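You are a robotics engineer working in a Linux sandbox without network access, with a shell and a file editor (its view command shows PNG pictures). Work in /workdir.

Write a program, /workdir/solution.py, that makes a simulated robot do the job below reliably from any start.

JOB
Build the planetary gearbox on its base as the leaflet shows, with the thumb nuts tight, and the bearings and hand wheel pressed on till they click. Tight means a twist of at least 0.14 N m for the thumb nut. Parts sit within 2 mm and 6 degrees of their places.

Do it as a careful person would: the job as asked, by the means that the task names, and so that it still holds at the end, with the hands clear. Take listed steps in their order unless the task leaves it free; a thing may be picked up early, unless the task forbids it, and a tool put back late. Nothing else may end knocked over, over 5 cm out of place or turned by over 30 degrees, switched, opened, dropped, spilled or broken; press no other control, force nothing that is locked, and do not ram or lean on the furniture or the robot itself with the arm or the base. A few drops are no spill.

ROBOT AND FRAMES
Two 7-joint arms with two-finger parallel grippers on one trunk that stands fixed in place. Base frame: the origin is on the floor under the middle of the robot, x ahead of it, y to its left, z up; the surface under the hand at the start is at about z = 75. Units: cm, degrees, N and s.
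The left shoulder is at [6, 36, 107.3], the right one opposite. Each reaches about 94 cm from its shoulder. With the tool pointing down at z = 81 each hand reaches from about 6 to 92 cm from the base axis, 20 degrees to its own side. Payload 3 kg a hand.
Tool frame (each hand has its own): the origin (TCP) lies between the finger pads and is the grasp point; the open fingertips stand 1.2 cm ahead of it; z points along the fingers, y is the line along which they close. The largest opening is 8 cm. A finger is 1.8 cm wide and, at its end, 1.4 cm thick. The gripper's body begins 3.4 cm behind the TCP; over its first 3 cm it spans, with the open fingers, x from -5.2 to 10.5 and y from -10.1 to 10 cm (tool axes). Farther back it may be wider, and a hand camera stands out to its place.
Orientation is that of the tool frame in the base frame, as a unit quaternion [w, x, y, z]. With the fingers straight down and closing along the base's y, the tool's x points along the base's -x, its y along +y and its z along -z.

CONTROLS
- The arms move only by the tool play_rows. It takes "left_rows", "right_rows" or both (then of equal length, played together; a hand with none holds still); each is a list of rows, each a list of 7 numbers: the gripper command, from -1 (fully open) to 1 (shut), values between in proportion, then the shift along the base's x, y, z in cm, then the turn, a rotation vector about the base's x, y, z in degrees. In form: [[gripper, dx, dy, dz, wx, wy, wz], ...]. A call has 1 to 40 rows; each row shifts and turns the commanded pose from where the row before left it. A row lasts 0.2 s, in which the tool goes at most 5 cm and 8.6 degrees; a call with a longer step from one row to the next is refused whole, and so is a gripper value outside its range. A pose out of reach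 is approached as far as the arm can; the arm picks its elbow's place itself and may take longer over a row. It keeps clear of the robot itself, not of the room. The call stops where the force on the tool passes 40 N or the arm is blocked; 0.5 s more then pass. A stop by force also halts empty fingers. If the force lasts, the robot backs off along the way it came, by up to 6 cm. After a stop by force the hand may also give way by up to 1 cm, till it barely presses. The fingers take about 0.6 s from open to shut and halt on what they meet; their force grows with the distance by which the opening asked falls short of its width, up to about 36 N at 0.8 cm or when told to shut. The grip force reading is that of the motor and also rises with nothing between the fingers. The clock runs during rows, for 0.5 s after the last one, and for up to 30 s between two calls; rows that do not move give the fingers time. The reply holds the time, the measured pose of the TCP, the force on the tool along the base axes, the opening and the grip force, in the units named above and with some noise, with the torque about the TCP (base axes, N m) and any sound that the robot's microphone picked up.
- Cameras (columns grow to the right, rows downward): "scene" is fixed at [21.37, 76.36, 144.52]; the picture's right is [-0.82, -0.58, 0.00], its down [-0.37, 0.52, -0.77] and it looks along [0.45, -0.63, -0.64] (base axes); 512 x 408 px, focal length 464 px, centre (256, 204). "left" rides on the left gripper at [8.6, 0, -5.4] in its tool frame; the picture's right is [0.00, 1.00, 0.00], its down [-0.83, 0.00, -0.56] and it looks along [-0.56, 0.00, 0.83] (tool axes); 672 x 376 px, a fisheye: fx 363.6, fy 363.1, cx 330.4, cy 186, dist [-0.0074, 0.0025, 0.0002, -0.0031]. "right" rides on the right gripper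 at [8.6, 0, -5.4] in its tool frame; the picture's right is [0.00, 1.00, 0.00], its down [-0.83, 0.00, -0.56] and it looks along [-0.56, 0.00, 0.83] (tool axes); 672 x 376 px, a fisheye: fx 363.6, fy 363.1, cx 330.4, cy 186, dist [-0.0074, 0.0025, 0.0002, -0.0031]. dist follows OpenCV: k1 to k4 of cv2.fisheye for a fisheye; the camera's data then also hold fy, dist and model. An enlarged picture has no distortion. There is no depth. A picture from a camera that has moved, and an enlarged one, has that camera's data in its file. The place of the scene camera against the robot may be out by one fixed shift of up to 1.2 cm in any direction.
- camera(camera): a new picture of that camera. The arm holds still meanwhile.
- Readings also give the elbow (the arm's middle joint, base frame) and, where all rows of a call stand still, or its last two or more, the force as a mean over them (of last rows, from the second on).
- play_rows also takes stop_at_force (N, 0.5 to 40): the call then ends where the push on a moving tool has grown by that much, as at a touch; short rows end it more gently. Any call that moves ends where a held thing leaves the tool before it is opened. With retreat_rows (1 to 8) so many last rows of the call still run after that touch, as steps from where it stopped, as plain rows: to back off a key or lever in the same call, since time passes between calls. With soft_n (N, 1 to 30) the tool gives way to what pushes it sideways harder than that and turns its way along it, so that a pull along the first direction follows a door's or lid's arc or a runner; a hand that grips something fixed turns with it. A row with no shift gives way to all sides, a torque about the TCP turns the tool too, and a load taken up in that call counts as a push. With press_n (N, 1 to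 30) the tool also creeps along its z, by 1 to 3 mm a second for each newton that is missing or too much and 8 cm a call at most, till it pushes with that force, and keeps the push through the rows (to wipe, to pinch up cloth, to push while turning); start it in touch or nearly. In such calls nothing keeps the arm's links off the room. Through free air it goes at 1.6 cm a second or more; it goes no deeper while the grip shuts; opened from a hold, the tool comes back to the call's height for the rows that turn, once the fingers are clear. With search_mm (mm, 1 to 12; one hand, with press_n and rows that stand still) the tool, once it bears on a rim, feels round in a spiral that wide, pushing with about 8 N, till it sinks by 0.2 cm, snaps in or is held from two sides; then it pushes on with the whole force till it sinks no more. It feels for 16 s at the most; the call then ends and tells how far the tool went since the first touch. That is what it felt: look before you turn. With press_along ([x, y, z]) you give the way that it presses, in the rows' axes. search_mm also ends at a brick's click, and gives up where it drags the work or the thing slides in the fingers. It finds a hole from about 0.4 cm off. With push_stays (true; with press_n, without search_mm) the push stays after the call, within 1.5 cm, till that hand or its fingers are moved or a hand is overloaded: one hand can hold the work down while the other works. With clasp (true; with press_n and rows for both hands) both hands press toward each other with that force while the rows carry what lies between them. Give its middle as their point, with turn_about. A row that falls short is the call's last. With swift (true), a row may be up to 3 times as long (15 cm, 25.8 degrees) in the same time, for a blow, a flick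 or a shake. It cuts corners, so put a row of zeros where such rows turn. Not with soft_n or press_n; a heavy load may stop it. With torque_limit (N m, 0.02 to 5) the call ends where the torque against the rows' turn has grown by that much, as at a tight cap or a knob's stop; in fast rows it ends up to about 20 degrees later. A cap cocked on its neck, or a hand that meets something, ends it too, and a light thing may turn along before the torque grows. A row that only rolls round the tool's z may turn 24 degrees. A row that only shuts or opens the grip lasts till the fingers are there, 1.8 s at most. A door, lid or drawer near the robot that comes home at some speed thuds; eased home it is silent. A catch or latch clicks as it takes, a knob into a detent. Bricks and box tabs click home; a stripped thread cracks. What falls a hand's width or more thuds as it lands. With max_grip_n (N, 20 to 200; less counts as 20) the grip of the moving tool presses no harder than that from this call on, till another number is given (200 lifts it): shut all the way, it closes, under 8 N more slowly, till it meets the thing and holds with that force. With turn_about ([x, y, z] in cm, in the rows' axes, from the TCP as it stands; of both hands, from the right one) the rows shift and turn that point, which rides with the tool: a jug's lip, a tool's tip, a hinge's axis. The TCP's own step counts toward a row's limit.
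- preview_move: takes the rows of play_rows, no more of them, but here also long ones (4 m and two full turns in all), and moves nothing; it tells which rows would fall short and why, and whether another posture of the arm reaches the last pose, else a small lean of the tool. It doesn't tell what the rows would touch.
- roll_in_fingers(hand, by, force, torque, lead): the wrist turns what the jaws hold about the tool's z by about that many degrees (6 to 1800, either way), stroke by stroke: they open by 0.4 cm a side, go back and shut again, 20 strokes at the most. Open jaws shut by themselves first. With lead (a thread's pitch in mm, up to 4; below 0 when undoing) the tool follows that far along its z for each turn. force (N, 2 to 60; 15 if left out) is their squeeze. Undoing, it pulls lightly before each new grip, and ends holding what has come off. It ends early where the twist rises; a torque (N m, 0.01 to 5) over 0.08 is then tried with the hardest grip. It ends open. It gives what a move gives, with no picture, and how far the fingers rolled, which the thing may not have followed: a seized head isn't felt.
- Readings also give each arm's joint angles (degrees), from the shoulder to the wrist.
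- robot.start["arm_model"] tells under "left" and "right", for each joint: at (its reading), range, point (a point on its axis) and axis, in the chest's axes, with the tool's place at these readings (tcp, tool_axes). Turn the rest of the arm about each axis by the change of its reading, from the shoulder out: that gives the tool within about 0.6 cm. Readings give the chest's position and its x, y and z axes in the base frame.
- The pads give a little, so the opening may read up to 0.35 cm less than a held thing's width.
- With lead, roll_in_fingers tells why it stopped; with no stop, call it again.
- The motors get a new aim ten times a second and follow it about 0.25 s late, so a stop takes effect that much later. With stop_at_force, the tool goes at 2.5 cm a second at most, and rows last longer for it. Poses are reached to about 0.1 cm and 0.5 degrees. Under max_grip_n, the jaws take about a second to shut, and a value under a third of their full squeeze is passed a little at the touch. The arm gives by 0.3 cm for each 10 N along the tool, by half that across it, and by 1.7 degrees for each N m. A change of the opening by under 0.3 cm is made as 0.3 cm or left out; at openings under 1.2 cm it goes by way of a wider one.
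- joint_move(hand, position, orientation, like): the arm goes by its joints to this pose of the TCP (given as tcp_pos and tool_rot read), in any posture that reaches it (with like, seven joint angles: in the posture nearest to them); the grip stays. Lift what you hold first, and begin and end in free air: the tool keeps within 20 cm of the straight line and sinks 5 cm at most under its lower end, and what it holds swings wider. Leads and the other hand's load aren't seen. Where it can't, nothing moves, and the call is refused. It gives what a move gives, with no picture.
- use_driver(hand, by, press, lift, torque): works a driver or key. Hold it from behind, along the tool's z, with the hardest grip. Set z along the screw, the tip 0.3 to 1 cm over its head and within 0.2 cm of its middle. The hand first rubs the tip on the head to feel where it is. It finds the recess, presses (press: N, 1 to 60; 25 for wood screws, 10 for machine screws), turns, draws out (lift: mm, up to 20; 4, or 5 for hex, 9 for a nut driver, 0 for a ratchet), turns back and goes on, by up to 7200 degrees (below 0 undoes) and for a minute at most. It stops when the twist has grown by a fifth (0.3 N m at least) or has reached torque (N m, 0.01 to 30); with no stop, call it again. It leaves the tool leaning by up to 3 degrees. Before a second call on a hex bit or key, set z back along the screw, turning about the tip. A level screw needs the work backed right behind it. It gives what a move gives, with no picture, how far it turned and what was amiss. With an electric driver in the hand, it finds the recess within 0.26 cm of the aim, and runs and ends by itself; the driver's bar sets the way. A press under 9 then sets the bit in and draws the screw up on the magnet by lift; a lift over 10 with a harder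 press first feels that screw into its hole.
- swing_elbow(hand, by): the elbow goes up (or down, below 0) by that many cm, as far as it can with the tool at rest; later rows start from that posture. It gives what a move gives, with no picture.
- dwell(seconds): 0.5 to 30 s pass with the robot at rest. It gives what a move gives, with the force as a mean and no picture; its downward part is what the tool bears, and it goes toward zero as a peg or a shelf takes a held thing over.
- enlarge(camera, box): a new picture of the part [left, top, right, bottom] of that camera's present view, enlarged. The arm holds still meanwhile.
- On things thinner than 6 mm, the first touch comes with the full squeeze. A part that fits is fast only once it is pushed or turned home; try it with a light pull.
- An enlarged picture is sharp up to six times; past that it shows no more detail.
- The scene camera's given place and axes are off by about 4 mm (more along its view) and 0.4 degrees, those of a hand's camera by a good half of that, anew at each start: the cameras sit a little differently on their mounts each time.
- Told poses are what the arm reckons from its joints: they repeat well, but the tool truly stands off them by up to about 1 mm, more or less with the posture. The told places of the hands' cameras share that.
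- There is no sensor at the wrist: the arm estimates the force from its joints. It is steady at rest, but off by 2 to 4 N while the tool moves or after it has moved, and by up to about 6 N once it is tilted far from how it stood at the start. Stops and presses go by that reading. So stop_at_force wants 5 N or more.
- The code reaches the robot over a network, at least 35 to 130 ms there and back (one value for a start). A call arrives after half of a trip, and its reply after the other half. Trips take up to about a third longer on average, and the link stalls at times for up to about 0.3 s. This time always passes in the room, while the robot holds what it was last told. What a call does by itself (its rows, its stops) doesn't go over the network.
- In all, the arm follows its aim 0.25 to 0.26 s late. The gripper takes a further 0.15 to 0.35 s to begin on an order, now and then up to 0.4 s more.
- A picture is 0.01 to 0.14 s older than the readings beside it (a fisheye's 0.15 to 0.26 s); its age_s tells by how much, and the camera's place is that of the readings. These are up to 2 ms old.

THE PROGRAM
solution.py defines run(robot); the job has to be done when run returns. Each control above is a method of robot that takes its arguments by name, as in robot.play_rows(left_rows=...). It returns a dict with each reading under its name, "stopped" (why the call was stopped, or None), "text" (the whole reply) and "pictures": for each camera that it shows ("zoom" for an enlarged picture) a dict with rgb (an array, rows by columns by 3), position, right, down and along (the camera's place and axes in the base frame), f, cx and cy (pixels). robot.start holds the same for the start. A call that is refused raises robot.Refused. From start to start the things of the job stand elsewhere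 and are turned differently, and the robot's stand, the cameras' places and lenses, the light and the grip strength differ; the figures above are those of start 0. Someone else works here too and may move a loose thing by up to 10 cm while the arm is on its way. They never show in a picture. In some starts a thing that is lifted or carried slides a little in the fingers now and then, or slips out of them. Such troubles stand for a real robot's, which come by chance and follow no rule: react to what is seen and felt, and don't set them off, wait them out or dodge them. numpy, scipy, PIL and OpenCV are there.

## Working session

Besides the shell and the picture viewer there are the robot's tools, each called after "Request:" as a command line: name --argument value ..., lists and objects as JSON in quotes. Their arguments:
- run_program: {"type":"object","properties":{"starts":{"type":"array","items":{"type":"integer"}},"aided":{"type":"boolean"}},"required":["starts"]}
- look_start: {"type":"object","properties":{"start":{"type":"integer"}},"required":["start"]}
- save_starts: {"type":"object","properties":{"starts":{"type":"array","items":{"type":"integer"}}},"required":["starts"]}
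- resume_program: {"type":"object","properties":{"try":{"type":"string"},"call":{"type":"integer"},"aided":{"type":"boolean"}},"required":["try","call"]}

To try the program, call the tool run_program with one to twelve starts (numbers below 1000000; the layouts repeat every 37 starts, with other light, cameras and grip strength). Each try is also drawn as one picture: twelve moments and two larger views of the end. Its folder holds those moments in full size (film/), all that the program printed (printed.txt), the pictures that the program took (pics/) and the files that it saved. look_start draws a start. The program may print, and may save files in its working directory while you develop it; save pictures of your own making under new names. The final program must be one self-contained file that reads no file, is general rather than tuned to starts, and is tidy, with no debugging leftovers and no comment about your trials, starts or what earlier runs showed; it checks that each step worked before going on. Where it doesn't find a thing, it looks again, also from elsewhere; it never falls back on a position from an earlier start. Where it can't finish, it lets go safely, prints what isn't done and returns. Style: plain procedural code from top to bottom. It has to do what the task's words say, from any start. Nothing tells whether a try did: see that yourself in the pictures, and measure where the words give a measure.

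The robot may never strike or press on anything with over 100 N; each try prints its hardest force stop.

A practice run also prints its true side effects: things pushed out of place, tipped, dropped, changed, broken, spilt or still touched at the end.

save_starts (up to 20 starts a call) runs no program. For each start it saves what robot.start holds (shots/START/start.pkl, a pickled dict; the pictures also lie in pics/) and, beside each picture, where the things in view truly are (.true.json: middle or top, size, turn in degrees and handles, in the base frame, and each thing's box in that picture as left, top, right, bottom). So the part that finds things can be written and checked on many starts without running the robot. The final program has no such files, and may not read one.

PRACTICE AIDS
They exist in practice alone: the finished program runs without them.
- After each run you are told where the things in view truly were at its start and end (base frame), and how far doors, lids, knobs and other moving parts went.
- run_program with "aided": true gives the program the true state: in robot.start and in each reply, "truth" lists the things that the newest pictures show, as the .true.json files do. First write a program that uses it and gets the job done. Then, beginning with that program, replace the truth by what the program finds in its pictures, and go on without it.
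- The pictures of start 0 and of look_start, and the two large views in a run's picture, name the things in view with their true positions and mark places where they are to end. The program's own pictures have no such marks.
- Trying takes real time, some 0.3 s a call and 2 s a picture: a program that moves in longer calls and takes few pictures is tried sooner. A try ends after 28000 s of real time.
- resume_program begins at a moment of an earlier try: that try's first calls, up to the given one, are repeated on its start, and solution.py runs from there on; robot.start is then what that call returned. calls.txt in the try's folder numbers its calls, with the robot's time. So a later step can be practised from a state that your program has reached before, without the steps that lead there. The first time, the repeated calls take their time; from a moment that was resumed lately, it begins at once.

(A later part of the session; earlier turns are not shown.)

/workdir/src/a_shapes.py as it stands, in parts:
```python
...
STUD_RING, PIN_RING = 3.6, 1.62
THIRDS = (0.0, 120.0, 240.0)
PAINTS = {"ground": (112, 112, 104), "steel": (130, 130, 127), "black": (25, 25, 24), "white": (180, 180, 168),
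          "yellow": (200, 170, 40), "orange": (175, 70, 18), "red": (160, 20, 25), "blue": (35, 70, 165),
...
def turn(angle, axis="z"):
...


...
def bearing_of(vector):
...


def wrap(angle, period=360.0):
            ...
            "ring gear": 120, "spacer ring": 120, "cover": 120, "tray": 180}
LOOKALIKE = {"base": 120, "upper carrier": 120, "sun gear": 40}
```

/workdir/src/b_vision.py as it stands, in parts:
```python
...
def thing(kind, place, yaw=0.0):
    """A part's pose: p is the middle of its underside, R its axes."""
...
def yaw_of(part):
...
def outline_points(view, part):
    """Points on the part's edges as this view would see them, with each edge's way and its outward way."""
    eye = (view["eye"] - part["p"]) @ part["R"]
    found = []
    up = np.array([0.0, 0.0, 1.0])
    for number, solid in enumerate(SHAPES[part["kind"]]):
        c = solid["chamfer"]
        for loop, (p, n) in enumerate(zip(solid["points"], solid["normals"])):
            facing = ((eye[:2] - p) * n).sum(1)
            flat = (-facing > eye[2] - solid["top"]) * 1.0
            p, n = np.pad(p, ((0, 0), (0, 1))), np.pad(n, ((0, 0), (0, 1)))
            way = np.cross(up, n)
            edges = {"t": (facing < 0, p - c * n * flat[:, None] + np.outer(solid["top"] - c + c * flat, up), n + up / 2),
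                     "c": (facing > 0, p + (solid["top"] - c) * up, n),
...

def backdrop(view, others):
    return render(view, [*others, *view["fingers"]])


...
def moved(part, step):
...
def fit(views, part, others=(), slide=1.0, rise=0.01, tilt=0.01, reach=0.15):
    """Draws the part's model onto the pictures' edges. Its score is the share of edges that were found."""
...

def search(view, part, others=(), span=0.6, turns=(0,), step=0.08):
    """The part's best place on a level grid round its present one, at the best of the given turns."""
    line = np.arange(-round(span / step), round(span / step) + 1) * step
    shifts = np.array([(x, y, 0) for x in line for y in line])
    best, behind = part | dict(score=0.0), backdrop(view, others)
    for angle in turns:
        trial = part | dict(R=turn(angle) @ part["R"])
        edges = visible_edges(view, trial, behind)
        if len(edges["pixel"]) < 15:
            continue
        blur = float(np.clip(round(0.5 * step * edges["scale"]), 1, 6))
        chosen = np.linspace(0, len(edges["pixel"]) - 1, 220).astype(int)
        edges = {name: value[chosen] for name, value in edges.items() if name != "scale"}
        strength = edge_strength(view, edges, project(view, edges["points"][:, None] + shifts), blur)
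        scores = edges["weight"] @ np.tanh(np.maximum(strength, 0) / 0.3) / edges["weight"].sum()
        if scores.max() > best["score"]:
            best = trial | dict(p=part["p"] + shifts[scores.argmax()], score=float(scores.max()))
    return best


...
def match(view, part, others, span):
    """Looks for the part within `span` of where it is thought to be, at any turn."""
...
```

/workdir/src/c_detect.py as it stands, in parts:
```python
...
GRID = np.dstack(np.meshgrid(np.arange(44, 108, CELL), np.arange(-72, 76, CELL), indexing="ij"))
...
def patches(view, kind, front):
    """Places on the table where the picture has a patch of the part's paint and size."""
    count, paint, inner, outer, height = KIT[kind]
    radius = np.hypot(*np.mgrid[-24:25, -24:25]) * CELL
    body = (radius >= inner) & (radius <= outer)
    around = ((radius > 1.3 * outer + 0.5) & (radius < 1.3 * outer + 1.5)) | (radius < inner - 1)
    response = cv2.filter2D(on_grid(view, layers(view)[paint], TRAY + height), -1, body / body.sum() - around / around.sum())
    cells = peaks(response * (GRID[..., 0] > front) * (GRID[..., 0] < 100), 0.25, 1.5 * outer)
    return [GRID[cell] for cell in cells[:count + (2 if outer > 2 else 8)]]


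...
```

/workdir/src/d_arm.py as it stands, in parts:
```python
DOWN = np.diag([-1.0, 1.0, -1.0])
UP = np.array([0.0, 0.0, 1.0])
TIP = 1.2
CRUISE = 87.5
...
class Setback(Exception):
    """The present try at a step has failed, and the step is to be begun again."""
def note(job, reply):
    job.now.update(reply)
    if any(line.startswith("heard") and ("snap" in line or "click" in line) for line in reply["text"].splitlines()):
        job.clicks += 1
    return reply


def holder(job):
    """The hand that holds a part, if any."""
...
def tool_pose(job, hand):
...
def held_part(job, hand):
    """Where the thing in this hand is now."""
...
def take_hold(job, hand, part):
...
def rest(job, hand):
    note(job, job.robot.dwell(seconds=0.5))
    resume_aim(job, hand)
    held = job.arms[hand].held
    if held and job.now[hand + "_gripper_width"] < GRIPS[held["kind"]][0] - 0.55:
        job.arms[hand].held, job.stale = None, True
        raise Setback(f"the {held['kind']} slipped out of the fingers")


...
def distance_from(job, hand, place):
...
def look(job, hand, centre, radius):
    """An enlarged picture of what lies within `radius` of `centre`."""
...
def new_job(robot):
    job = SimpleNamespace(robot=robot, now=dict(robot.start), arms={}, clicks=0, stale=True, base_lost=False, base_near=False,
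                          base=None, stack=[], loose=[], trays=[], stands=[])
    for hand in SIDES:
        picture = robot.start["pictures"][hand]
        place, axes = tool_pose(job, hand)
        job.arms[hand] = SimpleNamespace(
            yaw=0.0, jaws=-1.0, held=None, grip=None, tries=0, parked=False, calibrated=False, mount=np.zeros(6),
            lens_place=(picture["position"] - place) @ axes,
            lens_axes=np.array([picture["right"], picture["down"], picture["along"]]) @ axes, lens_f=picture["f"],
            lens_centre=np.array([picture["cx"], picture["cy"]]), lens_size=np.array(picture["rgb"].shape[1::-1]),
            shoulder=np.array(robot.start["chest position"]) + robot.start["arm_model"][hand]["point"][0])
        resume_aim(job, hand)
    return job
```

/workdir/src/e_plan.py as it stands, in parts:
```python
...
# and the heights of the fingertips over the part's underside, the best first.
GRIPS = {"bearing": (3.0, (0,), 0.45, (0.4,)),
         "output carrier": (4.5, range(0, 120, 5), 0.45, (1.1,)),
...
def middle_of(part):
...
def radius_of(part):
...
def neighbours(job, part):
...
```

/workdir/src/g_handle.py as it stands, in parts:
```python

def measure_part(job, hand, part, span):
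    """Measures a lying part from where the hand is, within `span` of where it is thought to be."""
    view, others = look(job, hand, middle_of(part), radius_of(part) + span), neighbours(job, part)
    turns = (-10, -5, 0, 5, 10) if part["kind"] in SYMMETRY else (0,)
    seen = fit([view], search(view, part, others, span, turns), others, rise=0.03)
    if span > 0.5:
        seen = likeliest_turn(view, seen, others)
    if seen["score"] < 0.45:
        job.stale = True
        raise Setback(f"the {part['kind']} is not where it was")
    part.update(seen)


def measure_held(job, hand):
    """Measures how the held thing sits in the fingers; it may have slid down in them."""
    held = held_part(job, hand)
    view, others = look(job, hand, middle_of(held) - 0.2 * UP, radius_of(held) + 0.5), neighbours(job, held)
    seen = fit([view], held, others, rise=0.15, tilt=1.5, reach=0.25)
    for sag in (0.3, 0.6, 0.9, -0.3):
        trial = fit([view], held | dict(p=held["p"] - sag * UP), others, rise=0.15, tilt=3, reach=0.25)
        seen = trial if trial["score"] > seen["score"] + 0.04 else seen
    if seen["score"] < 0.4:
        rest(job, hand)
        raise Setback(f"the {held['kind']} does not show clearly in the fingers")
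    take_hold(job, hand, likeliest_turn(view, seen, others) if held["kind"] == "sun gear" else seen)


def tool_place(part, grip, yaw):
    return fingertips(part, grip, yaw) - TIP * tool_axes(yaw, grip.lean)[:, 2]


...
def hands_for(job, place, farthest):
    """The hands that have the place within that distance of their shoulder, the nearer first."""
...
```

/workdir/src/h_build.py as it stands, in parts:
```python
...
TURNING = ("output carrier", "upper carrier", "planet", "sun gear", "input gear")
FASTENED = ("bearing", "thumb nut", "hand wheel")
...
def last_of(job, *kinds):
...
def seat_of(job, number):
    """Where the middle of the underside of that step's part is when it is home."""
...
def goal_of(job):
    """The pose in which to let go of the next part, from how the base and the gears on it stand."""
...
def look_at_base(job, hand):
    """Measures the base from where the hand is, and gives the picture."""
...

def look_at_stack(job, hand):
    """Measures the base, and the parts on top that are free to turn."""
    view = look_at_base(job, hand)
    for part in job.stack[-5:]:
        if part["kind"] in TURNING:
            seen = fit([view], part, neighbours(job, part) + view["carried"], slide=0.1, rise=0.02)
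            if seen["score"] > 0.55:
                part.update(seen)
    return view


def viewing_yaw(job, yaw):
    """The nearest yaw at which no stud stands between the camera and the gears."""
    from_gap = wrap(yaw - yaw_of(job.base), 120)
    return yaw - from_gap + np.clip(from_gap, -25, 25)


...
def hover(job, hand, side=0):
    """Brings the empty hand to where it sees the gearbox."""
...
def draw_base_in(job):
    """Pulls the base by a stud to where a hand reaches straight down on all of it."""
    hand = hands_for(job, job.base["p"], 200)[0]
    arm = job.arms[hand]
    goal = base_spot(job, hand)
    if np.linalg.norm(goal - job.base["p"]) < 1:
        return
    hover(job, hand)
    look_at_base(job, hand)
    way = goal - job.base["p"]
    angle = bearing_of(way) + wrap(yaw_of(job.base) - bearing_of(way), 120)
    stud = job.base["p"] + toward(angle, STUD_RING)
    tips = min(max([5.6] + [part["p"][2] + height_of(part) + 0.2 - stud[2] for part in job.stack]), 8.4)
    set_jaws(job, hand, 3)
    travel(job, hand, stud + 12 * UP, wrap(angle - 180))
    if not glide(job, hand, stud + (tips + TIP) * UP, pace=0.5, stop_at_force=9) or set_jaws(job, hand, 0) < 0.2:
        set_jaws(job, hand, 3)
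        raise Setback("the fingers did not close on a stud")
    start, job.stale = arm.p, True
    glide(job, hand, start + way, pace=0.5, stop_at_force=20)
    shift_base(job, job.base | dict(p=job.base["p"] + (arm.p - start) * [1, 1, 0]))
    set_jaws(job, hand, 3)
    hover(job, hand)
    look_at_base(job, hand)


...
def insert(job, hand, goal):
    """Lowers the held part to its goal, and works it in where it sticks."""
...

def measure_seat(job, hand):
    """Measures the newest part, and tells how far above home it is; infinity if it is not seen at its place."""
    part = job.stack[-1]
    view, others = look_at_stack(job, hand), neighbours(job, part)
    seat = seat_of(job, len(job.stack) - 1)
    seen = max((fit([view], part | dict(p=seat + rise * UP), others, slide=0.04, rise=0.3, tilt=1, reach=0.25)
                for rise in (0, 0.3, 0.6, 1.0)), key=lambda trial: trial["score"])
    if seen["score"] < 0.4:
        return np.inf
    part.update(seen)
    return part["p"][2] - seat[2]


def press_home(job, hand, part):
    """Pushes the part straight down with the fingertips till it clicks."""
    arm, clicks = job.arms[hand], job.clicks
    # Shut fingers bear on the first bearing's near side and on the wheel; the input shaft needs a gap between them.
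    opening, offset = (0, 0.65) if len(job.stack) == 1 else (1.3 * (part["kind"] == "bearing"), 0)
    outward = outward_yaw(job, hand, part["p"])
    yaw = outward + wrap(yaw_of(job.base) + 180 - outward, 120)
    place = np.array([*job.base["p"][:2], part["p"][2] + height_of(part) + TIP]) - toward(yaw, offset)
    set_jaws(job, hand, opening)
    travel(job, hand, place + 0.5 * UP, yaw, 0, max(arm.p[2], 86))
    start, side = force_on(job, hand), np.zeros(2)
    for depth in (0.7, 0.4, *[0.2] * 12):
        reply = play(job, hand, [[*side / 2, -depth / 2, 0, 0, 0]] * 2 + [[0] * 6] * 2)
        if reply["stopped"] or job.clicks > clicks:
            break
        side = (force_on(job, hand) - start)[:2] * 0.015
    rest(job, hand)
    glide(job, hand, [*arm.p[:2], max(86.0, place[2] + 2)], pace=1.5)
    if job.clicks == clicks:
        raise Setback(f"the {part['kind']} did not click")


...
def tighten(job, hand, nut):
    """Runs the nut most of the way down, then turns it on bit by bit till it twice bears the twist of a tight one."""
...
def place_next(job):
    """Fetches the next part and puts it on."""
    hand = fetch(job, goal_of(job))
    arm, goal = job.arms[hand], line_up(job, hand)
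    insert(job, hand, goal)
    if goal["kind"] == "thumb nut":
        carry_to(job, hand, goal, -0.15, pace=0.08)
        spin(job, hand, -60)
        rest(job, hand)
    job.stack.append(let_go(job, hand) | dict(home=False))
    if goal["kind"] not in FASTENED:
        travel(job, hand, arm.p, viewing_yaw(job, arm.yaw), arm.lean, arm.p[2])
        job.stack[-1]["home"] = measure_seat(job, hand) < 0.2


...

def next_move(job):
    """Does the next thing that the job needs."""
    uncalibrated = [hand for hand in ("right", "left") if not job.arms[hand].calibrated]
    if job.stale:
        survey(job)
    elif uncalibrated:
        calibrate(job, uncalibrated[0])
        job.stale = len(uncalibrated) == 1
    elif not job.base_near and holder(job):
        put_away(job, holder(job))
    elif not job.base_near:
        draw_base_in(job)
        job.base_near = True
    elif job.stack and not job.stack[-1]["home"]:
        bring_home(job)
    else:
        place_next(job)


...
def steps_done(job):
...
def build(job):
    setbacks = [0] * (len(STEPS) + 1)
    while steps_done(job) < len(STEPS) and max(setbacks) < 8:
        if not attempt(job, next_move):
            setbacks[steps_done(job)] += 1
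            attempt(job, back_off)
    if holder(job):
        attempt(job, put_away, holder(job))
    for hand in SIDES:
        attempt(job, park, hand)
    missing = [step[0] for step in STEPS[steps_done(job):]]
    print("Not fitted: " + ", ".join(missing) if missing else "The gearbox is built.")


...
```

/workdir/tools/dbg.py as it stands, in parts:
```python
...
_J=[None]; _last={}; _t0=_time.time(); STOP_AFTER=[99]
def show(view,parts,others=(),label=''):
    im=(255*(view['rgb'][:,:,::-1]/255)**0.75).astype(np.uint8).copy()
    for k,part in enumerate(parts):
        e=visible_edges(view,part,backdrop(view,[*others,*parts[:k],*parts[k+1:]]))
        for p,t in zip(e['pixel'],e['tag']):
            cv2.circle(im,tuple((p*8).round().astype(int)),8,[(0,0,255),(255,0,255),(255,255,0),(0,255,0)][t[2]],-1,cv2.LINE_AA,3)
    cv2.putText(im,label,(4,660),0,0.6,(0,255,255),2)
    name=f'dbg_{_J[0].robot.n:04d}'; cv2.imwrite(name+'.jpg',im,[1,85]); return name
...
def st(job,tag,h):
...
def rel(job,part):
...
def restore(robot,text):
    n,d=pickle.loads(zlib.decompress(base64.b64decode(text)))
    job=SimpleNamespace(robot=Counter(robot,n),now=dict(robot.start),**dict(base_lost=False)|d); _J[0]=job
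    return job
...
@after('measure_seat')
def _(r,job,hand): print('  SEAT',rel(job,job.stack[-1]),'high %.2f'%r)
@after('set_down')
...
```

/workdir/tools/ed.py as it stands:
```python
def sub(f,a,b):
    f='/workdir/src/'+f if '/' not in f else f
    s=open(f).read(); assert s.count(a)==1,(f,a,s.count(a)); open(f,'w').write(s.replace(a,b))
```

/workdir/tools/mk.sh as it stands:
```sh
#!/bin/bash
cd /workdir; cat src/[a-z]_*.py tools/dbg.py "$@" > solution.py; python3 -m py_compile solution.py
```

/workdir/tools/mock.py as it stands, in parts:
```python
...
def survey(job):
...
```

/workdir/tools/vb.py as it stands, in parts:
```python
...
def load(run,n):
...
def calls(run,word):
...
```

```bash
cd /workdir; python3 - <<'EOF'
import sys; sys.path.insert(0,'tools')
from ed import sub
sub('b_vision.py','''def search(view''','''def best_fit(view, part, others, shifts, turns=(), **freedom):
    """Teeth and threads offer false fits, so an unconvincing one is tried again from shifted and turned poses."""
    best = fit([view], part, others, **freedom)
    for angle in (0, *turns):
        for shift in shifts:
            if best["score"] < 0.8:
                trial = fit([view], moved(part, np.array([*shift, 0, 0, angle])), others, **freedom)
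                best = trial if trial["score"] > best["score"] + 0.04 else best
    return best


def search(view''')
sub('b_vision.py','''"ground": (112''','''"ground": (112''') if False else None
sub('a_shapes.py','''THIRDS = (0.0, 120.0, 240.0)''','''THIRDS = (0.0, 120.0, 240.0)
UP = np.array([0.0, 0.0, 1.0])''')
sub('d_arm.py','''UP = np.array([0.0, 0.0, 1.0])
''','')
sub('b_vision.py','''    up = np.array([0.0, 0.0, 1.0])
''','')
s=open('src/b_vision.py').read()
import re
s=re.sub(r'\bup\b(?=[,)/ \]])',lambda m:'UP',s[:s.index('def backdrop')])+s[s.index('def backdrop'):]
open('src/b_vision.py','w').write(s)
s=open('src/g_handle.py').read()
a=s.index('def measure_held'); b=s.index('def tool_place')
s=s[:a]+'''def seen_in_hand(job, hand, view):
    held = held_part(job, hand)
    others = neighbours(job, held)
    aside = np.array([[0, 0, 0], [0, 0.11, 0], [0, -0.11, 0], [0.18, 0, 0], [-0.18, 0, 0]]) @ tool_pose(job, hand)[1].T
    shifts = [shift - slide * UP for slide in (0, 0.25, 0.5, -0.25, 0.75, 1.0) for shift in aside[:3 if slide else 5]]
    turns = {"planet": (10, -10, 20), "input gear": (10, -10, 20), "sun gear": (90, 180, 270)}.get(held["kind"], ())
    return best_fit(view, held, others, shifts, turns, rise=0.15, tilt=2)


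def measure_held(job, hand):
    """Measures how the held thing sits in the fingers; it may have slid in them."""
    held = held_part(job, hand)
    seen = seen_in_hand(job, hand, look(job, hand, middle_of(held) - 0.2 * UP, radius_of(held) + 0.5))
    if seen["score"] < 0.4:
        rest(job, hand)
        raise Setback(f"the {held['kind']} does not show clearly in the fingers")
    if seen["score"] > 0.62:
        take_hold(job, hand, seen)


'''+s[b:]
open('src/g_handle.py','w').write(s)
EOF
grep -n "UP" src/b_vision.py | cut -c1-140
cat > tools/vh.py <<'EOF'
exec(open('/workdir/tools/vb.py').read())
import time
for run in sys.argv[1:]:
    for n,line in calls(run,'held'):
        view,job=load(run,n); hand=view['hand']; held=held_part(job,hand); R=tool_pose(job,hand)[1]
        t=time.time(); s=seen_in_hand(job,hand,view); t=time.time()-t
        d=(s['p']-held['p'])@R; old=np.array(re.search(r'moved \[([^]]*)\]',line).group(1).split(),float); so=float(re.search(r' s (\S+)',line).group(1))
        dy=wrap(yaw_of(s)-yaw_of(held))
        if s['score']<0.76 or np.linalg.norm(d-old)>0.08 or np.linalg.norm(d)>0.2 or held['kind']=='sun gear':
            print(run[4:],n,held['kind'][:6],f"{s['score']:.2f} {d.round(2)} {dy:.0f} old {so} {old} t {t:.1f}",flush=True)
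EOF
(python3 tools/vh.py 023_start{1,2,3,5} > tmp/a.txt & python3 tools/vh.py 023_start{7,8,11,12} > tmp/b.txt; wait); cat tmp/a.txt tmp/b.txt | sed -E 's/  +/ /g; s/\[ /[/g'
```

```text
61:            way = np.cross(UP, n)
62:            edges = {"t": (facing < 0, p - c * n * flat[:, None] + np.outer(solid["top"] - c + c * flat, UP), n + UP / 2),
63:                     "c": (facing > 0, p + (solid["top"] - c) * UP, n),
64:                     "f": (facing > 0, p + (solid["foot"] + solid["relief"]) * UP, n - UP / 2)}
73:                    side = np.cross(UP, eye - p[i])
76:                    found.append(np.hstack([at + np.outer(heights, UP), np.tile([*UP, *side, number, 0, 3], (len(heights), 1))]))
start1 392 sun ge 0.85 [0.02 -0.06 -0.02] -0 old 0.92 [-0.04 -0.06 0.06] t 0.2
start1 397 sun ge 0.87 [0.07 0.01 -0.08] 0 old 0.87 [0.07 0.01 -0.08] t 0.2
start1 402 sun ge 0.85 [0.01 -0.01 -0.01] -0 old 0.86 [0.01 -0.01 -0.01] t 0.3
start1 480 spacer 0.75 [-0.06 -0.01 -0.01] 0 old 0.75 [-0.06 -0.01 -0.01] t 2.9
start1 608 planet 0.75 [0.05 0.03 -0. ] 0 old 0.75 [0.05 0.03 -0. ] t 9.3
start1 820 thumb 0.72 [0.04 -0.07 -0.02] -0 old 0.72 [0.04 -0.07 -0.02] t 1.3
start1 1228 hand w 0.71 [-0.12 -0.07 0. ] 0 old 0.7 [-0.12 -0.07 0. ] t 2.3
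start2 345 sun ge 0.90 [-0.01 -0.01 0.02] -1 old 0.86 [-0.02 -0.01 0.02] t 0.1
start2 350 sun ge 0.94 [-0.02 0.02 -0.02] 0 old 0.93 [-0.02 0.02 -0.03] t 0.2
start2 355 sun ge 0.82 [-0.07 -0.02 0.08] -3 old 0.86 [-0.08 -0.03 0.08] t 0.2
start2 367 sun ge 0.83 [0.07 0.02 -0.03] 3 old 0.84 [0.24 0.05 -0.2 ] t 0.2
start2 398 upper 0.73 [0.03 -0.04 0. ] 0 old 0.74 [0.03 -0.04 0. ] t 2.6
start2 408 upper 0.70 [0.01 -0.07 -0.04] 0 old 0.72 [0.01 -0.07 -0.04] t 2.4
start2 773 thumb 0.74 [-0.02 -0.02 0. ] -0 old 0.74 [-0.02 -0.02 0.01] t 1.6
start3 311 sun ge 0.86 [-0.01 0.03 0.03] -0 old 0.88 [-0.07 0.03 0.11] t 0.1
start3 316 sun ge 0.90 [-0. -0.03 -0.01] 0 old 0.89 [-0. -0.02 -0.01] t 0.1
start3 321 sun ge 0.97 [0.06 0.03 0.03] 0 old 0.61 [0.04 -0.02 0.04] t 0.3
start3 357 upper 0.82 [-0. -0.02 0.41] 0 old 0.82 [-0. -0.02 0.41] t 0.8
start3 818 thumb 0.75 [-0.05 0.02 0.07] 0 old 0.75 [-0.05 0.02 0.07] t 1.3
start5 278 planet 0.93 [0.23 0.01 0.02] 0 old 0.91 [0.23 0.01 0.03] t 0.5
start5 349 sun ge 0.87 [-0.02 -0.1 0.05] -1 old 0.87 [-0.02 -0.1 0.04] t 0.1
start5 354 sun ge 0.89 [-0.02 0.05 0.13] 1 old 0.91 [-0.11 0.04 0.21] t 0.2
start5 359 sun ge 0.90 [0.03 0.01 0.04] -0 old 0.89 [0.03 0.01 0.04] t 0.2
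start5 386 upper 0.73 [-0.04 -0.04 -0. ] 0 old 0.73 [-0.04 -0.04 -0. ] t 2.5
start5 439 spacer 0.78 [0.03 0.01 0.62] 0 old 0.78 [0.03 0.01 0.62] t 1.8
start5 559 planet 0.88 [0.16 0.09 0.12] 0 old 0.85 [0.08 0.09 0.18] t 0.7
start5 734 bearin 0.69 [0.08 0.01 -0.09] -0 old 0.7 [0.08 0.01 -0.09] t 3.1
start5 738 bearin 0.65 [0.04 0.01 0.01] -0 old 0.66 [0.05 0.01 0.01] t 3.1
start5 742 bearin 0.65 [-0.02 0.01 -0.01] -0 old 0.65 [-0.02 0.01 -0.01] t 2.2
start5 746 bearin 0.69 [-0.01 -0.01 -0.04] -0 old 0.69 [0. -0.01 -0.04] t 2.3
start5 808 thumb 0.72 [-0.02 -0.09 0.02] -0 old 0.72 [-0.03 -0.09 0.02] t 1.6
start7 308 sun ge 0.90 [0.03 -0.04 0.01] -0 old 0.89 [0.03 -0.04 0.01] t 0.1
start7 313 sun ge 0.81 [-0.06 0. 0.04] -0 old 0.81 [-0.06 0. 0.04] t 0.1
start7 318 sun ge 0.90 [0.01 -0.01 -0.01] -0 old 0.89 [0.01 -0.01 -0.01] t 0.1
start7 620 cover 0.76 [0.02 0.03 -0.02] 0 old 0.76 [0.01 0.04 -0.02] t 2.3
start7 740 thumb 0.65 [-0.09 -0.04 0.09] 0 old 0.65 [-0.09 -0.04 0.08] t 1.8
start8 326 ring g 0.74 [0.06 0.02 0.06] 0 old 0.75 [0.06 0.02 0.06] t 1.9
start8 362 sun ge 0.89 [-0.01 -0.05 0.03] -0 old 0.89 [-0.01 -0.05 0.02] t 0.1
start8 367 sun ge 0.88 [-0.06 0.03 0.06] 0 old 0.88 [-0.06 0.03 0.06] t 0.1
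start8 372 sun ge 0.90 [0.04 -0.04 0.01] -0 old 0.9 [0.04 -0.04 0.01] t 0.1
start8 443 spacer 0.75 [0.01 0. -0. ] -0 old 0.74 [0.01 0. -0. ] t 2.7
start8 555 planet 0.86 [-0.01 -0.02 -0.01] 0 old 0.47 [0.06 0.1 -0. ] t 0.3
start8 561 planet 0.69 [-0.16 -0.09 0.03] 5 old 0.45 [-0.07 0.1 0.06] t 9.9
start8 565 planet 0.68 [-0.09 -0.17 0.04] -6 old 0.47 [0.04 -0.02 -0.02] t 6.7
start8 569 planet 0.63 [-0.08 -0.02 0.02] 6 old 0.44 [-0.04 0.07 0.02] t 9.6
start8 573 planet 0.58 [-0.15 -0.09 -0.02] 6 old 0.55 [0.02 -0.04 -0.33] t 9.2
start8 580 planet 0.74 [-0.04 -0.23 0.29] -15 old 0.46 [-0. 0.13 0.86] t 7.9
start8 585 planet 0.61 [-0.05 0.03 -0.24] 3 old 0.55 [0.01 -0.03 -0.36] t 7.2
start8 596 planet 0.57 [0.06 0.08 -0.03] 6 old 0.54 [-0.24 0.02 0.15] t 8.8
start8 600 planet 0.62 [-0.07 -0. 0.03] -1 old 0.61 [-0.06 -0. 0.03] t 8.6
start8 604 planet 0.62 [-0.28 -0.02 -0.08] -2 old 0.61 [-0.04 -0.01 -0.28] t 7.8
start8 608 planet 0.65 [-0.05 0.03 -0.02] -1 old 0.67 [-0.27 0.02 0.97] t 8.8
start11 251 planet 0.85 [-0.02 -0.1 -0. ] -0 old 0.62 [-0.12 -0.06 0.07] t 0.4
start11 328 sun ge 0.90 [0. 0.03 0.04] -0 old 0.96 [-0.06 0.03 0.12] t 0.1
start11 333 sun ge 0.89 [0.09 0.04 -0.02] 0 old 0.89 [0.09 0.04 -0.02] t 0.1
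start11 338 sun ge 0.91 [-0.05 -0.05 -0. ] -0 old 0.91 [-0.05 -0.05 -0.01] t 0.1
start11 561 ring g 0.85 [-0.17 -0.12 0.05] -0 old 0.86 [-0.17 -0.12 0.05] t 0.1
start11 769 thumb 0.71 [-0.08 0.02 0.09] -0 old 0.72 [-0.09 0.02 0.09] t 1.2
start12 313 sun ge 0.89 [-0.04 -0.03 0.02] -0 old 0.95 [-0.07 -0.03 0.05] t 0.1
start12 318 sun ge 0.91 [0.07 -0.04 0.03] 0 old 0.84 [0.08 -0.05 0.02] t 0.1
start12 323 sun ge 0.80 [-0.06 0. -0.02] 0 old 0.75 [-0.06 0. -0.02] t 5.6
start12 1089 hand w 0.69 [-0.08 0.08 0.04] 0 old 0.69 [-0.08 0.08 0.04] t 2.3
```

```bash
cd /workdir; python3 - <<'EOF'
import sys; sys.path.insert(0,'tools')
from ed import sub
sub('a_shapes.py','''LOOKALIKE =''','''# For the gears: the turns from which a fit is tried again.
TOOTH_TURNS = {"planet": (10, -10, 20), "input gear": (10, -10, 20), "sun gear": (90, 180, 270, 10, -10, 20)}
LOOKALIKE =''')
s=open('src/b_vision.py').read()
a=s.index('def best_fit'); b=s.index('def search(')
s=s[:a]+'''def best_fit(view, part, others, shifts, **freedom):
    """Teeth offer false fits, so a fit that does not convince is tried again from the given shifts and other turns."""
    best = part | dict(score=0.0)
    for angle in (0, *TOOTH_TURNS.get(part["kind"], ())):
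        for shift in shifts:
            if best["score"] < 0.8:
                trial = fit([view], moved(part, np.array([*shift, 0, 0, angle])), others, **freedom)
                best = trial if trial["score"] > best["score"] + 0.04 else best
    return best


def convincing(seen):
    return seen["score"] > (0.7 if seen["kind"] in TOOTH_TURNS else 0.55)


'''+s[b:]
open('src/b_vision.py','w').write(s)
s=open('src/g_handle.py').read()
a=s.index('def seen_in_hand'); b=s.index('def tool_place')
s=s[:a]+'''def measure_held(job, hand):
    """Measures how the held thing sits in the fingers; it may have slid in them."""
    held, axes = held_part(job, hand), tool_pose(job, hand)[1]
    view = look(job, hand, middle_of(held) - 0.2 * UP, radius_of(held) + 0.5)
    aside = np.array([[0, 0, 0], [0, 0.11, 0], [0, -0.11, 0], [0.18, 0, 0], [-0.18, 0, 0]]) @ axes.T
    shifts = [shift - slide * UP for slide in (0, 0.25, 0.5, -0.25, 0.75, 1.0) for shift in aside[:3 if slide else 5]]
    seen = best_fit(view, held, neighbours(job, held), shifts, rise=0.15, tilt=2)
    if seen["score"] < 0.4:
        rest(job, hand)
        raise Setback(f"the {held['kind']} does not show clearly in the fingers")
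    if held["kind"] == "sun gear":
        # Of the turns at which the teeth look alike, it has the one that lays its square flat on the pads.
        seen["R"] = min((seen["R"] @ turn(angle) for angle in range(0, 360, 40)),
                        key=lambda R: abs(wrap(bearing_of(R[:, 0]) - bearing_of(axes[:, 1]), 90)))
    if convincing(seen):
        take_hold(job, hand, seen)


'''+s[b:]
s=s.replace('''    seen = fit([view], search(view, part, others, span, turns), others, rise=0.03)
''','''    seen = best_fit(view, search(view, part, others, span, turns), others, 0.1 * NEARBY, rise=0.03)
''')
s=s.replace('''

def measure_part''','''

NEARBY = np.array([[0, 0, 0], [0, 1, 0], [0, -1, 0], [1.6, 0, 0], [-1.6, 0, 0]])


def measure_part''',1)
s=s.replace('''    aside = np.array([[0, 0, 0], [0, 0.11, 0], [0, -0.11, 0], [0.18, 0, 0], [-0.18, 0, 0]]) @ axes.T
''','''    aside = 0.11 * NEARBY @ axes.T
''')
open('src/g_handle.py','w').write(s)
sub('h_build.py','''            seen = fit([view], part, neighbours(job, part) + view["carried"], slide=0.1, rise=0.02)
            if seen["score"] > 0.55:''','''            seen = best_fit(view, part, neighbours(job, part) + view["carried"], NEARBY[:1], slide=0.1, rise=0.02)
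            if convincing(seen):''')
sub('h_build.py','''    seen = max((fit([view], part | dict(p=seat + rise * UP), others, slide=0.04, rise=0.3, tilt=1, reach=0.25)
                for rise in (0, 0.3, 0.6, 1.0)), key=lambda trial: trial["score"])
    if seen["score"] < 0.4:
''','''    shifts = [*np.outer((0, 0.3, 0.6, 0.9, 1.2), UP), *0.1 * NEARBY[1:]]
    seen = best_fit(view, thing(part["kind"], seat, yaw_of(part)), others, shifts, slide=0.04, rise=0.3, tilt=1)
    if not convincing(seen):
''')
EOF
cat > tools/vs.py <<'EOF'
exec(open('/workdir/tools/vb.py').read())
import time
_bf=best_fit; L=[]
def best_fit(*a,**k):
    r=_bf(*a,**k); L.append(r); return r
for run in sys.argv[1:]:
    lines=open(f'/workdir/runs/{run}/printed.txt').read().split('\n'); out=[]
    for i,l in enumerate(lines):
        if l.startswith('  base'): n=int(re.search(r'dbg_(\d+)',l).group(1))
        if l.startswith('  SEAT'):
            view,job=load(run,n); look=lambda *a:view
            t=time.time(); h=measure_seat(job,view['hand']); t=time.time()-t; s=L[-1]
            old=float(l.split()[-1]); so=float(l.split()[-3])
            if s['score']<0.75 or not abs(h-old)<0.05: print(run[4:],n,s['kind'][:6],f"s {s['score']:.2f} h {h:.2f} | old {so} {old} t {t:.1f}",flush=True)
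EOF
(python3 tools/vs.py 023_start{1,2,3,5} > tmp/a.txt & python3 tools/vs.py 023_start{7,8,11,12} > tmp/b.txt; wait); cat tmp/a.txt tmp/b.txt | sed -E 's/  +/ /g; s/\[ /[/g'
```

```text
start1 418 sun ge s 0.88 h -0.07 | old 0.76 -0.18 t 1.3
start1 501 spacer s 0.69 h 0.03 | old 0.68 0.04 t 1.5
start2 454 spacer s 0.70 h 0.01 | old 0.7 0.01 t 2.0
start3 337 sun ge s 0.81 h 0.01 | old 0.67 -0.07 t 2.1
start3 419 spacer s 0.73 h 0.06 | old 0.73 0.06 t 2.0
start5 412 upper s 0.74 h 0.02 | old 0.74 0.02 t 1.8
start5 455 spacer s 0.72 h 0.00 | old 0.73 0.01 t 1.6
start5 658 input s 0.86 h -0.08 | old 0.76 0.14 t 2.8
start5 1282 thumb s 0.84 h -0.12 | old 0.79 -0.01 t 4.4
start7 404 spacer s 0.74 h 0.04 | old 0.74 0.04 t 1.5
start7 1079 thumb s 0.84 h -0.13 | old 0.79 -0.01 t 4.8
start8 265 planet s 0.80 h -0.14 | old 0.73 0.03 t 1.4
start8 423 upper s 0.74 h 0.05 | old 0.74 0.05 t 1.7
start8 458 spacer s 0.71 h 0.01 | old 0.71 0.01 t 1.5
start8 614 planet s 0.35 h inf | old 0.67 inf t 4.5
start8 621 planet s 0.49 h inf | old 0.45 0.66 t 4.8
start11 272 planet s 0.92 h -0.05 | old 0.94 -0.13 t 0.6
start11 354 sun ge s 0.77 h -0.05 | old 0.7 -0.11 t 7.9
start11 424 spacer s 0.69 h 0.01 | old 0.69 0.01 t 1.6
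start11 864 thumb s 0.81 h -0.13 | old 0.75 -0.01 t 4.3
start11 1157 thumb s 0.82 h -0.14 | old 0.76 -0.0 t 1.2
start12 339 sun ge s 0.61 h inf | old 0.62 0.02 t 7.4
start12 385 upper s 0.79 h -0.01 | old 0.62 0.1 t 2.4
start12 426 spacer s 0.72 h -0.00 | old 0.73 0.0 t 2.1
```

```bash
cd /workdir; python3 - <<'EOF'
import sys; sys.path.insert(0,'tools')
from ed import sub
s=open('src/h_build.py').read()
a=s.index('def look_at_stack'); b=s.index('def viewing_yaw')
s=s[:a]+'''def follow_carrier(job, view):
    """Planets hide their carrier's pins, so they have to tell whether it has turned."""
    carrier, axis = last_of(job, "output carrier", "upper carrier"), job.base["p"]
    planets = [part for part in job.stack if part["kind"] == "planet" and part["p"][2] > carrier["p"][2]]
    for planet in planets:
        shifts = [(turn(angle) - np.eye(3)) @ (planet["p"] - axis) for angle in (0, 7, -7, 14, -14, 21, -21)]
        seen = best_fit(view, planet, neighbours(job, planet) + view["carried"], shifts, slide=0.1, rise=0.02)
        angle = wrap(bearing_of(seen["p"] - axis) - yaw_of(carrier), 120)
        if convincing(seen):
            planet.update(seen)
            carrier["R"] = turn(angle * (abs(angle) > 4)) @ carrier["R"]


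def look_at_stack(job, hand):
    """Measures the base, and the parts on top that are free to turn."""
    view = look_at_base(job, hand)
    if any(part["kind"] == "planet" for part in job.stack[-2:]):
        follow_carrier(job, view)
    for part in job.stack[-5:]:
        if part["kind"] in TURNING:
            seen = fit([view], part, neighbours(job, part) + view["carried"], slide=0.1, rise=0.02)
            if convincing(seen):
                part.update(seen)
    return view


'''+s[b:]
a=s.index('def measure_seat'); b=s.index('def press_home')
s=s[:a]+'''def measure_seat(job, hand):
    """The newest part as it shows at or over its place; `high` is how far above home it is."""
    part = job.stack[-1]
    view, others = look_at_stack(job, hand), neighbours(job, part)
    seat = seat_of(job, len(job.stack) - 1)
    shifts = [*np.outer((0, 0.3, 0.6, 0.9, 1.2), UP), *0.1 * NEARBY[1:]]
    seen = best_fit(view, thing(part["kind"], seat, yaw_of(part)), others, shifts, slide=0.04, rise=0.3, tilt=1)
    return seen | dict(high=seen["p"][2] - seat[2])


def settle(job, seen):
    """Notes that the newest part is home."""
    place = [*seen["p"][:2], seat_of(job, len(job.stack) - 1)[2]]
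    job.stack[-1].update(thing(seen["kind"], place, yaw_of(seen)), home=True)


'''+s[b:]
a=s.index('        job.stack[-1]["home"] = measure_seat'); b=s.index('def next_move')
s=s[:a]+'''        seen = measure_seat(job, hand)
        if convincing(seen) and seen["high"] < 0.2:
            settle(job, seen)


def inspect(job, hand):
    """The newest part at its best, seen from as many sides as it takes."""
    sightings = []
    for side in (0, -90, 90):
        hover(job, hand, side)
        sightings.append(measure_seat(job, hand))
        if convincing(sightings[-1]):
            break
    return max(sightings, key=lambda seen: seen["score"])


def bring_home(job):
    """Makes the newest part fast. One that does not sit at its place counts as loose again."""
    hand, part = hands_for(job, job.base["p"], 200)[0], job.stack[-1]
    seen = inspect(job, hand)
    if seen["score"] < 0.5 or seen["high"] > (0.85 if part["kind"] in FASTENED else 0.2):
        job.stack.pop()
        job.stale = seen["score"] < 0.5
        job.loose += [] if job.stale else [seen]
        raise Setback(f"the {part['kind']} does not sit at its place")
    part.update(seen)
    if part["kind"] == "thumb nut":
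        tighten(job, hand, part)
    elif part["kind"] in FASTENED:
        press_home(job, hand, part)
    if part["kind"] in FASTENED:
        seen = inspect(job, hand)
        if part["kind"] == "thumb nut" and convincing(seen) and seen["high"] > 0.2:
            raise Setback("the thumb nut is not down on the cover")
    settle(job, seen)
    job.base_near = distance_from(job, hand, job.base["p"]) < 76.5


'''+s[b:]
s=s.replace('''    if job.stale:
        survey(job)
''','''    if job.dropped:
        # What has left the fingers may have fallen into its place.
        job.dropped = job.stale = False
        job.stack.append(goal_of(job) | dict(home=False))
    elif job.stale:
        survey(job)
''')
s=s.replace('''            setbacks[steps_done(job)] += 1
''','''            setbacks[steps_done(job)] += 1
            job.stale |= setbacks[steps_done(job)] % 3 == 0 and not holder(job)
''')
s=s.replace("max(setbacks) < 8","max(setbacks) < 10")
open('src/h_build.py','w').write(s)
sub('d_arm.py','job.arms[hand].held, job.stale = None, True','job.arms[hand].held, job.dropped = None, True')
sub('d_arm.py','stale=True, base_lost=False, base_near=False,\n                          base=None,','stale=True, dropped=False, base_lost=False,\n                          base_near=False, base=None,')
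sub('g_handle.py','''    job.stale = True
    raise Setback(f"no {goal''','''    job.dropped = True
    raise Setback(f"no {goal''')
sub('e_plan.py','"bearing": (3.0, (0,), 0.45, (0.4,))','"bearing": (3.0, (0,), 0.45, (0.2, 0.42))')
sub('c_detect.py','(GRID[..., 0] < 100)','(GRID[..., 0] < 96)')
sub('/workdir/tools/dbg.py',"""print('  SEAT',rel(job,job.stack[-1]),'high %.2f'%r)""","""print('  SEAT',rel(job,r),'high %.2f'%r['high'])""")
sub('/workdir/tools/dbg.py',"dict(base_lost=False)|d","dict(base_lost=False,dropped=False)|d")
sub('/workdir/tools/vs.py',"h=measure_seat(job,view['hand']); t=time.time()-t; s=L[-1]","s=measure_seat(job,view['hand']); t=time.time()-t; h=s['high']")
EOF
python3 tools/vs.py 023_start8; cat tools/mock.py | head -60
```

```text
start8 265 planet s 0.80 h -0.14 | old 0.73 0.03 t 2.5
start8 423 upper  s 0.74 h 0.05 | old 0.74 0.05 t 1.2
start8 458 spacer s 0.71 h 0.01 | old 0.71 0.01 t 1.1
start8 614 planet s 0.78 h 0.10 | old 0.67 inf t 8.7
start8 621 planet s 0.85 h 0.15 | old 0.45 0.66 t 4.0
import sys,pickle,time,glob
for f in sorted(glob.glob('/workdir/src/[a-z]_*.py')): exec(open(f).read())
class Refused(Exception): pass
class Mock:
    Refused=Refused
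    def __init__(s):
        s.start=pickle.load(open('/workdir/shots/0/start.pkl','rb')); s.st={k:v for k,v in s.start.items() if k!='pictures'}; s.st['text']=''; s.st['stopped']=None; s.n=0; s.rows=0
    def dwell(s,seconds): s.n+=1; return dict(s.st)
    def play_rows(s,**k):
        s.n+=1
        h='left' if 'left_rows' in k else 'right'; rows=k[h+'_rows']; assert 1<=len(rows)<=40; s.rows+=len(rows)
        p=np.array(s.st[h+'_tcp_pos']); w,x,y,z=s.st[h+'_tool_rot']; R=Rotation.from_quat([x,y,z,w]); s.st['text']=''
        for r in rows:
            r=np.array(r); assert np.linalg.norm(r[1:4])<=5 and -1<=r[0]<=1,r
            assert np.linalg.norm(r[4:])<=8.6 or (np.linalg.norm(r[1:6])==0 and abs(r[6])<=24 and abs(R.as_matrix()[2,2])>0.999),r
            p=p+r[1:4]; R=Rotation.from_rotvec(r[4:],degrees=True)*R; A=R.as_matrix()
            sr=spare_reach(J,h,p+TIP*A[:,2],A)
            if sr<-0.1: print('      REACH',h,p.round(1),round(sr,1),sys._getframe(3).f_code.co_name)
        x,y,z,w=R.as_quat(); s.st[h+'_tcp_pos']=list(p); s.st[h+'_tool_rot']=[w,x,y,z]
        width=(1-r[0])*4; tip=p+TIP*A[:,2]
        for part in J.loose+J.stack[-1:]:
            if np.linalg.norm((part['p']-tip)[:2])<1.2 and tip[2]<part['p'][2]+height_of(part)-0.1: width=max(width,GRIPS[part['kind']][0]-0.1)
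        if J.arms[h].held: width=GRIPS[J.arms[h].held['kind']][0]-0.1
        if sys._getframe(3).f_code.co_name=='draw_base_in': width=max(width,0.5)
        if sys._getframe(2).f_code.co_name=='press_home': s.st['text']='heard: snap'
        s.st[h+'_gripper_width']=width; s.st[h+'_moment']=[0,0,0.3]
        return dict(s.st)
def look(*a): return dict(carried=[])
def fit(views,part,*a,**k): return part|dict(score=0.9)
def search(view,part,*a,**k): return part|dict(score=0.9)
def calibrate(job,hand): job.arms[hand].calibrated=True
def survey(job):
    if not job.base:
        front,trays,parts,bare,cl=pickle.load(open(f'/workdir/tmp/det{N}.pkl','rb'))
        vars(job).update(trays=trays,bare=bare,clutter=cl,front=front,base=[p for p in parts if p['kind']=='base'][0],loose=[p for p in parts if p['kind']!='base'])
    job.stale=False
_pu=pick_up
def pick_up(job,hand,part,goal,grip):
    if V: print('   ',hand,part['kind'],part['p'].round(1),'->',goal['p'].round(1),{k:np.round(v,2).tolist() for k,v in vars(grip).items()})
    _pu(job,hand,part,goal,grip)
V='-v' in sys.argv
for N in [int(a) for a in sys.argv[1:] if a!='-v']:
    t=time.time(); r=Mock(); J=new_job(r); build(J); print(N,'calls',r.n,'rows',r.rows,'%.0f s'%(time.time()-t))
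```

```bash
cd /workdir; for s in 1 2 3 5 7 8 11 12; do echo -n "$s: "; grep -A1 "heard" runs/023_start$s/printed.txt | grep -oE "heard: [a-z ]*|F \[[^]]*\]" | tr '\n' ' '; echo; done
python3 - <<'EOF'
import sys; sys.path.insert(0,'tools')
from ed import sub
sub('d_arm.py','''        job.clicks += 1
''','''        job.clicked = True
''')
sub('d_arm.py','clicks=0','clicked=False')
sub('h_build.py','''    arm, clicks = job.arms[hand], job.clicks
''','''    arm = job.arms[hand]
''')
sub('h_build.py','job.clicks > clicks','job.clicked')
sub('h_build.py','if job.clicks == clicks:','if not job.clicked:')
sub('h_build.py','''home=True)
''','''home=True)
    job.clicked = False
''')
sub('/workdir/tools/dbg.py',"dropped=False)|d","dropped=False,clicked=False)|d")
sub('/workdir/tools/mock.py',"s.st[h+'_moment']=[0,0,0.3]","s.st[h+'_moment']=[0,0,0.3*(r[0]>0.9)]")
EOF
python3 tools/mock.py 0 4 6 9 10 13 14 15 2>&1 | tail -20
```

```text
1: heard: snap F [-2.7, -1.8, 19.4] heard: snap F [-1.4, 2.8, 23.9] heard: snap F [-3.5, 2.4, 25.1] 
2: heard: snap F [-0.3, 0.2, 16.8] heard: snap F [-1.0, 0.2, 20.5] heard: snap F [-1.9, 1.4, 26.7] 
3: heard: snap F [-1.2, 1.2, 20.7] heard: snap F [-1.7, 0.1, 25.5] heard: snap F [-4.9, 2.0, 27.4] 
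5: heard: snap F [-1.7, -0.2, 21.8] heard: snap F [-0.7, -0.2, 16.2] 
7: heard: snap F [-3.2, 3.3, 19.2] heard: snap F [-3.2, 4.4, 19.0] 
8: heard: snap F [-1.9, 2.4, 22.7] 
11: heard: snap F [-4.2, 1.3, 25.9] heard: snap F [-1.2, 0.9, 26.4] heard: snap F [-3.8, 1.4, 19.0] 
12: heard: snap F [-4.2, 1.9, 24.9] heard: snap F [-2.5, 0.1, 28.2] heard: snap F [-4.5, 2.0, 20.0] 
Setback: the fingers did not close on the bearing
Setback: the fingers did not close on the bearing
Setback: the fingers did not close on the bearing
Setback: the fingers did not close on the bearing
Setback: the fingers did not close on the bearing
Setback: the fingers did not close on the bearing
Setback: the fingers did not close on the bearing
Setback: the fingers did not close on the bearing
Not fitted: bearing, thumb nut, thumb nut, thumb nut, hand wheel
6 calls 615 rows 2452 86 s
The gearbox is built.
9 calls 791 rows 2875 13 s
The gearbox is built.
10 calls 951 rows 3636 24 s
The gearbox is built.
13 calls 912 rows 3363 20 s
The gearbox is built.
14 calls 862 rows 3118 15 s
The gearbox is built.
15 calls 812 rows 2896 11 s
```

```bash
cd /workdir; python3 - <<'EOF'
import sys; sys.path.insert(0,'tools')
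from ed import sub
sub('/workdir/tools/dbg.py',"def show(view","""_print=print; _log=open('log.txt','w')
def print(*a,**k):
    _print(*a,**k,file=_log,flush=True)
    if a and str(a[0]).startswith(('Setback','Not fitted','The gearbox')): _print(*a)
def show(view""")
EOF
sed -i 's/printed.txt/log.txt/' tools/vb.py tools/vs.py; for d in runs/023_*; do cp $d/printed.txt $d/log.txt; done
cat > tools/sum.sh <<'EOF'
#!/bin/bash
# sum.sh RUN : incidents of each start
for d in /workdir/runs/$1_start*; do echo "--- $(basename $d) $(tail -1 $d/log.txt | cut -c1-100)"; grep -n -E "Setback|SLID|BASEMOVED|  twist|crack|thud" $d/log.txt | sed -E 's/tilt \[[^]]*\]//; s/  +/ /g' | awk '/twist/{t=t" "$NF; next} /BASEMOVED/{match($0,/s [0-9.]+ \[[^]]*\]/); split(substr($0,RSTART,RLENGTH),q,/[][ ]+/); if (q[3]^2+q[4]^2<0.12) next} {print substr($0,1,135)} END{print "   twists" t}' | head -${2:-14}; done
EOF
chmod +x tools/sum.sh; tools/mk.sh
```

```text
(no output)
```

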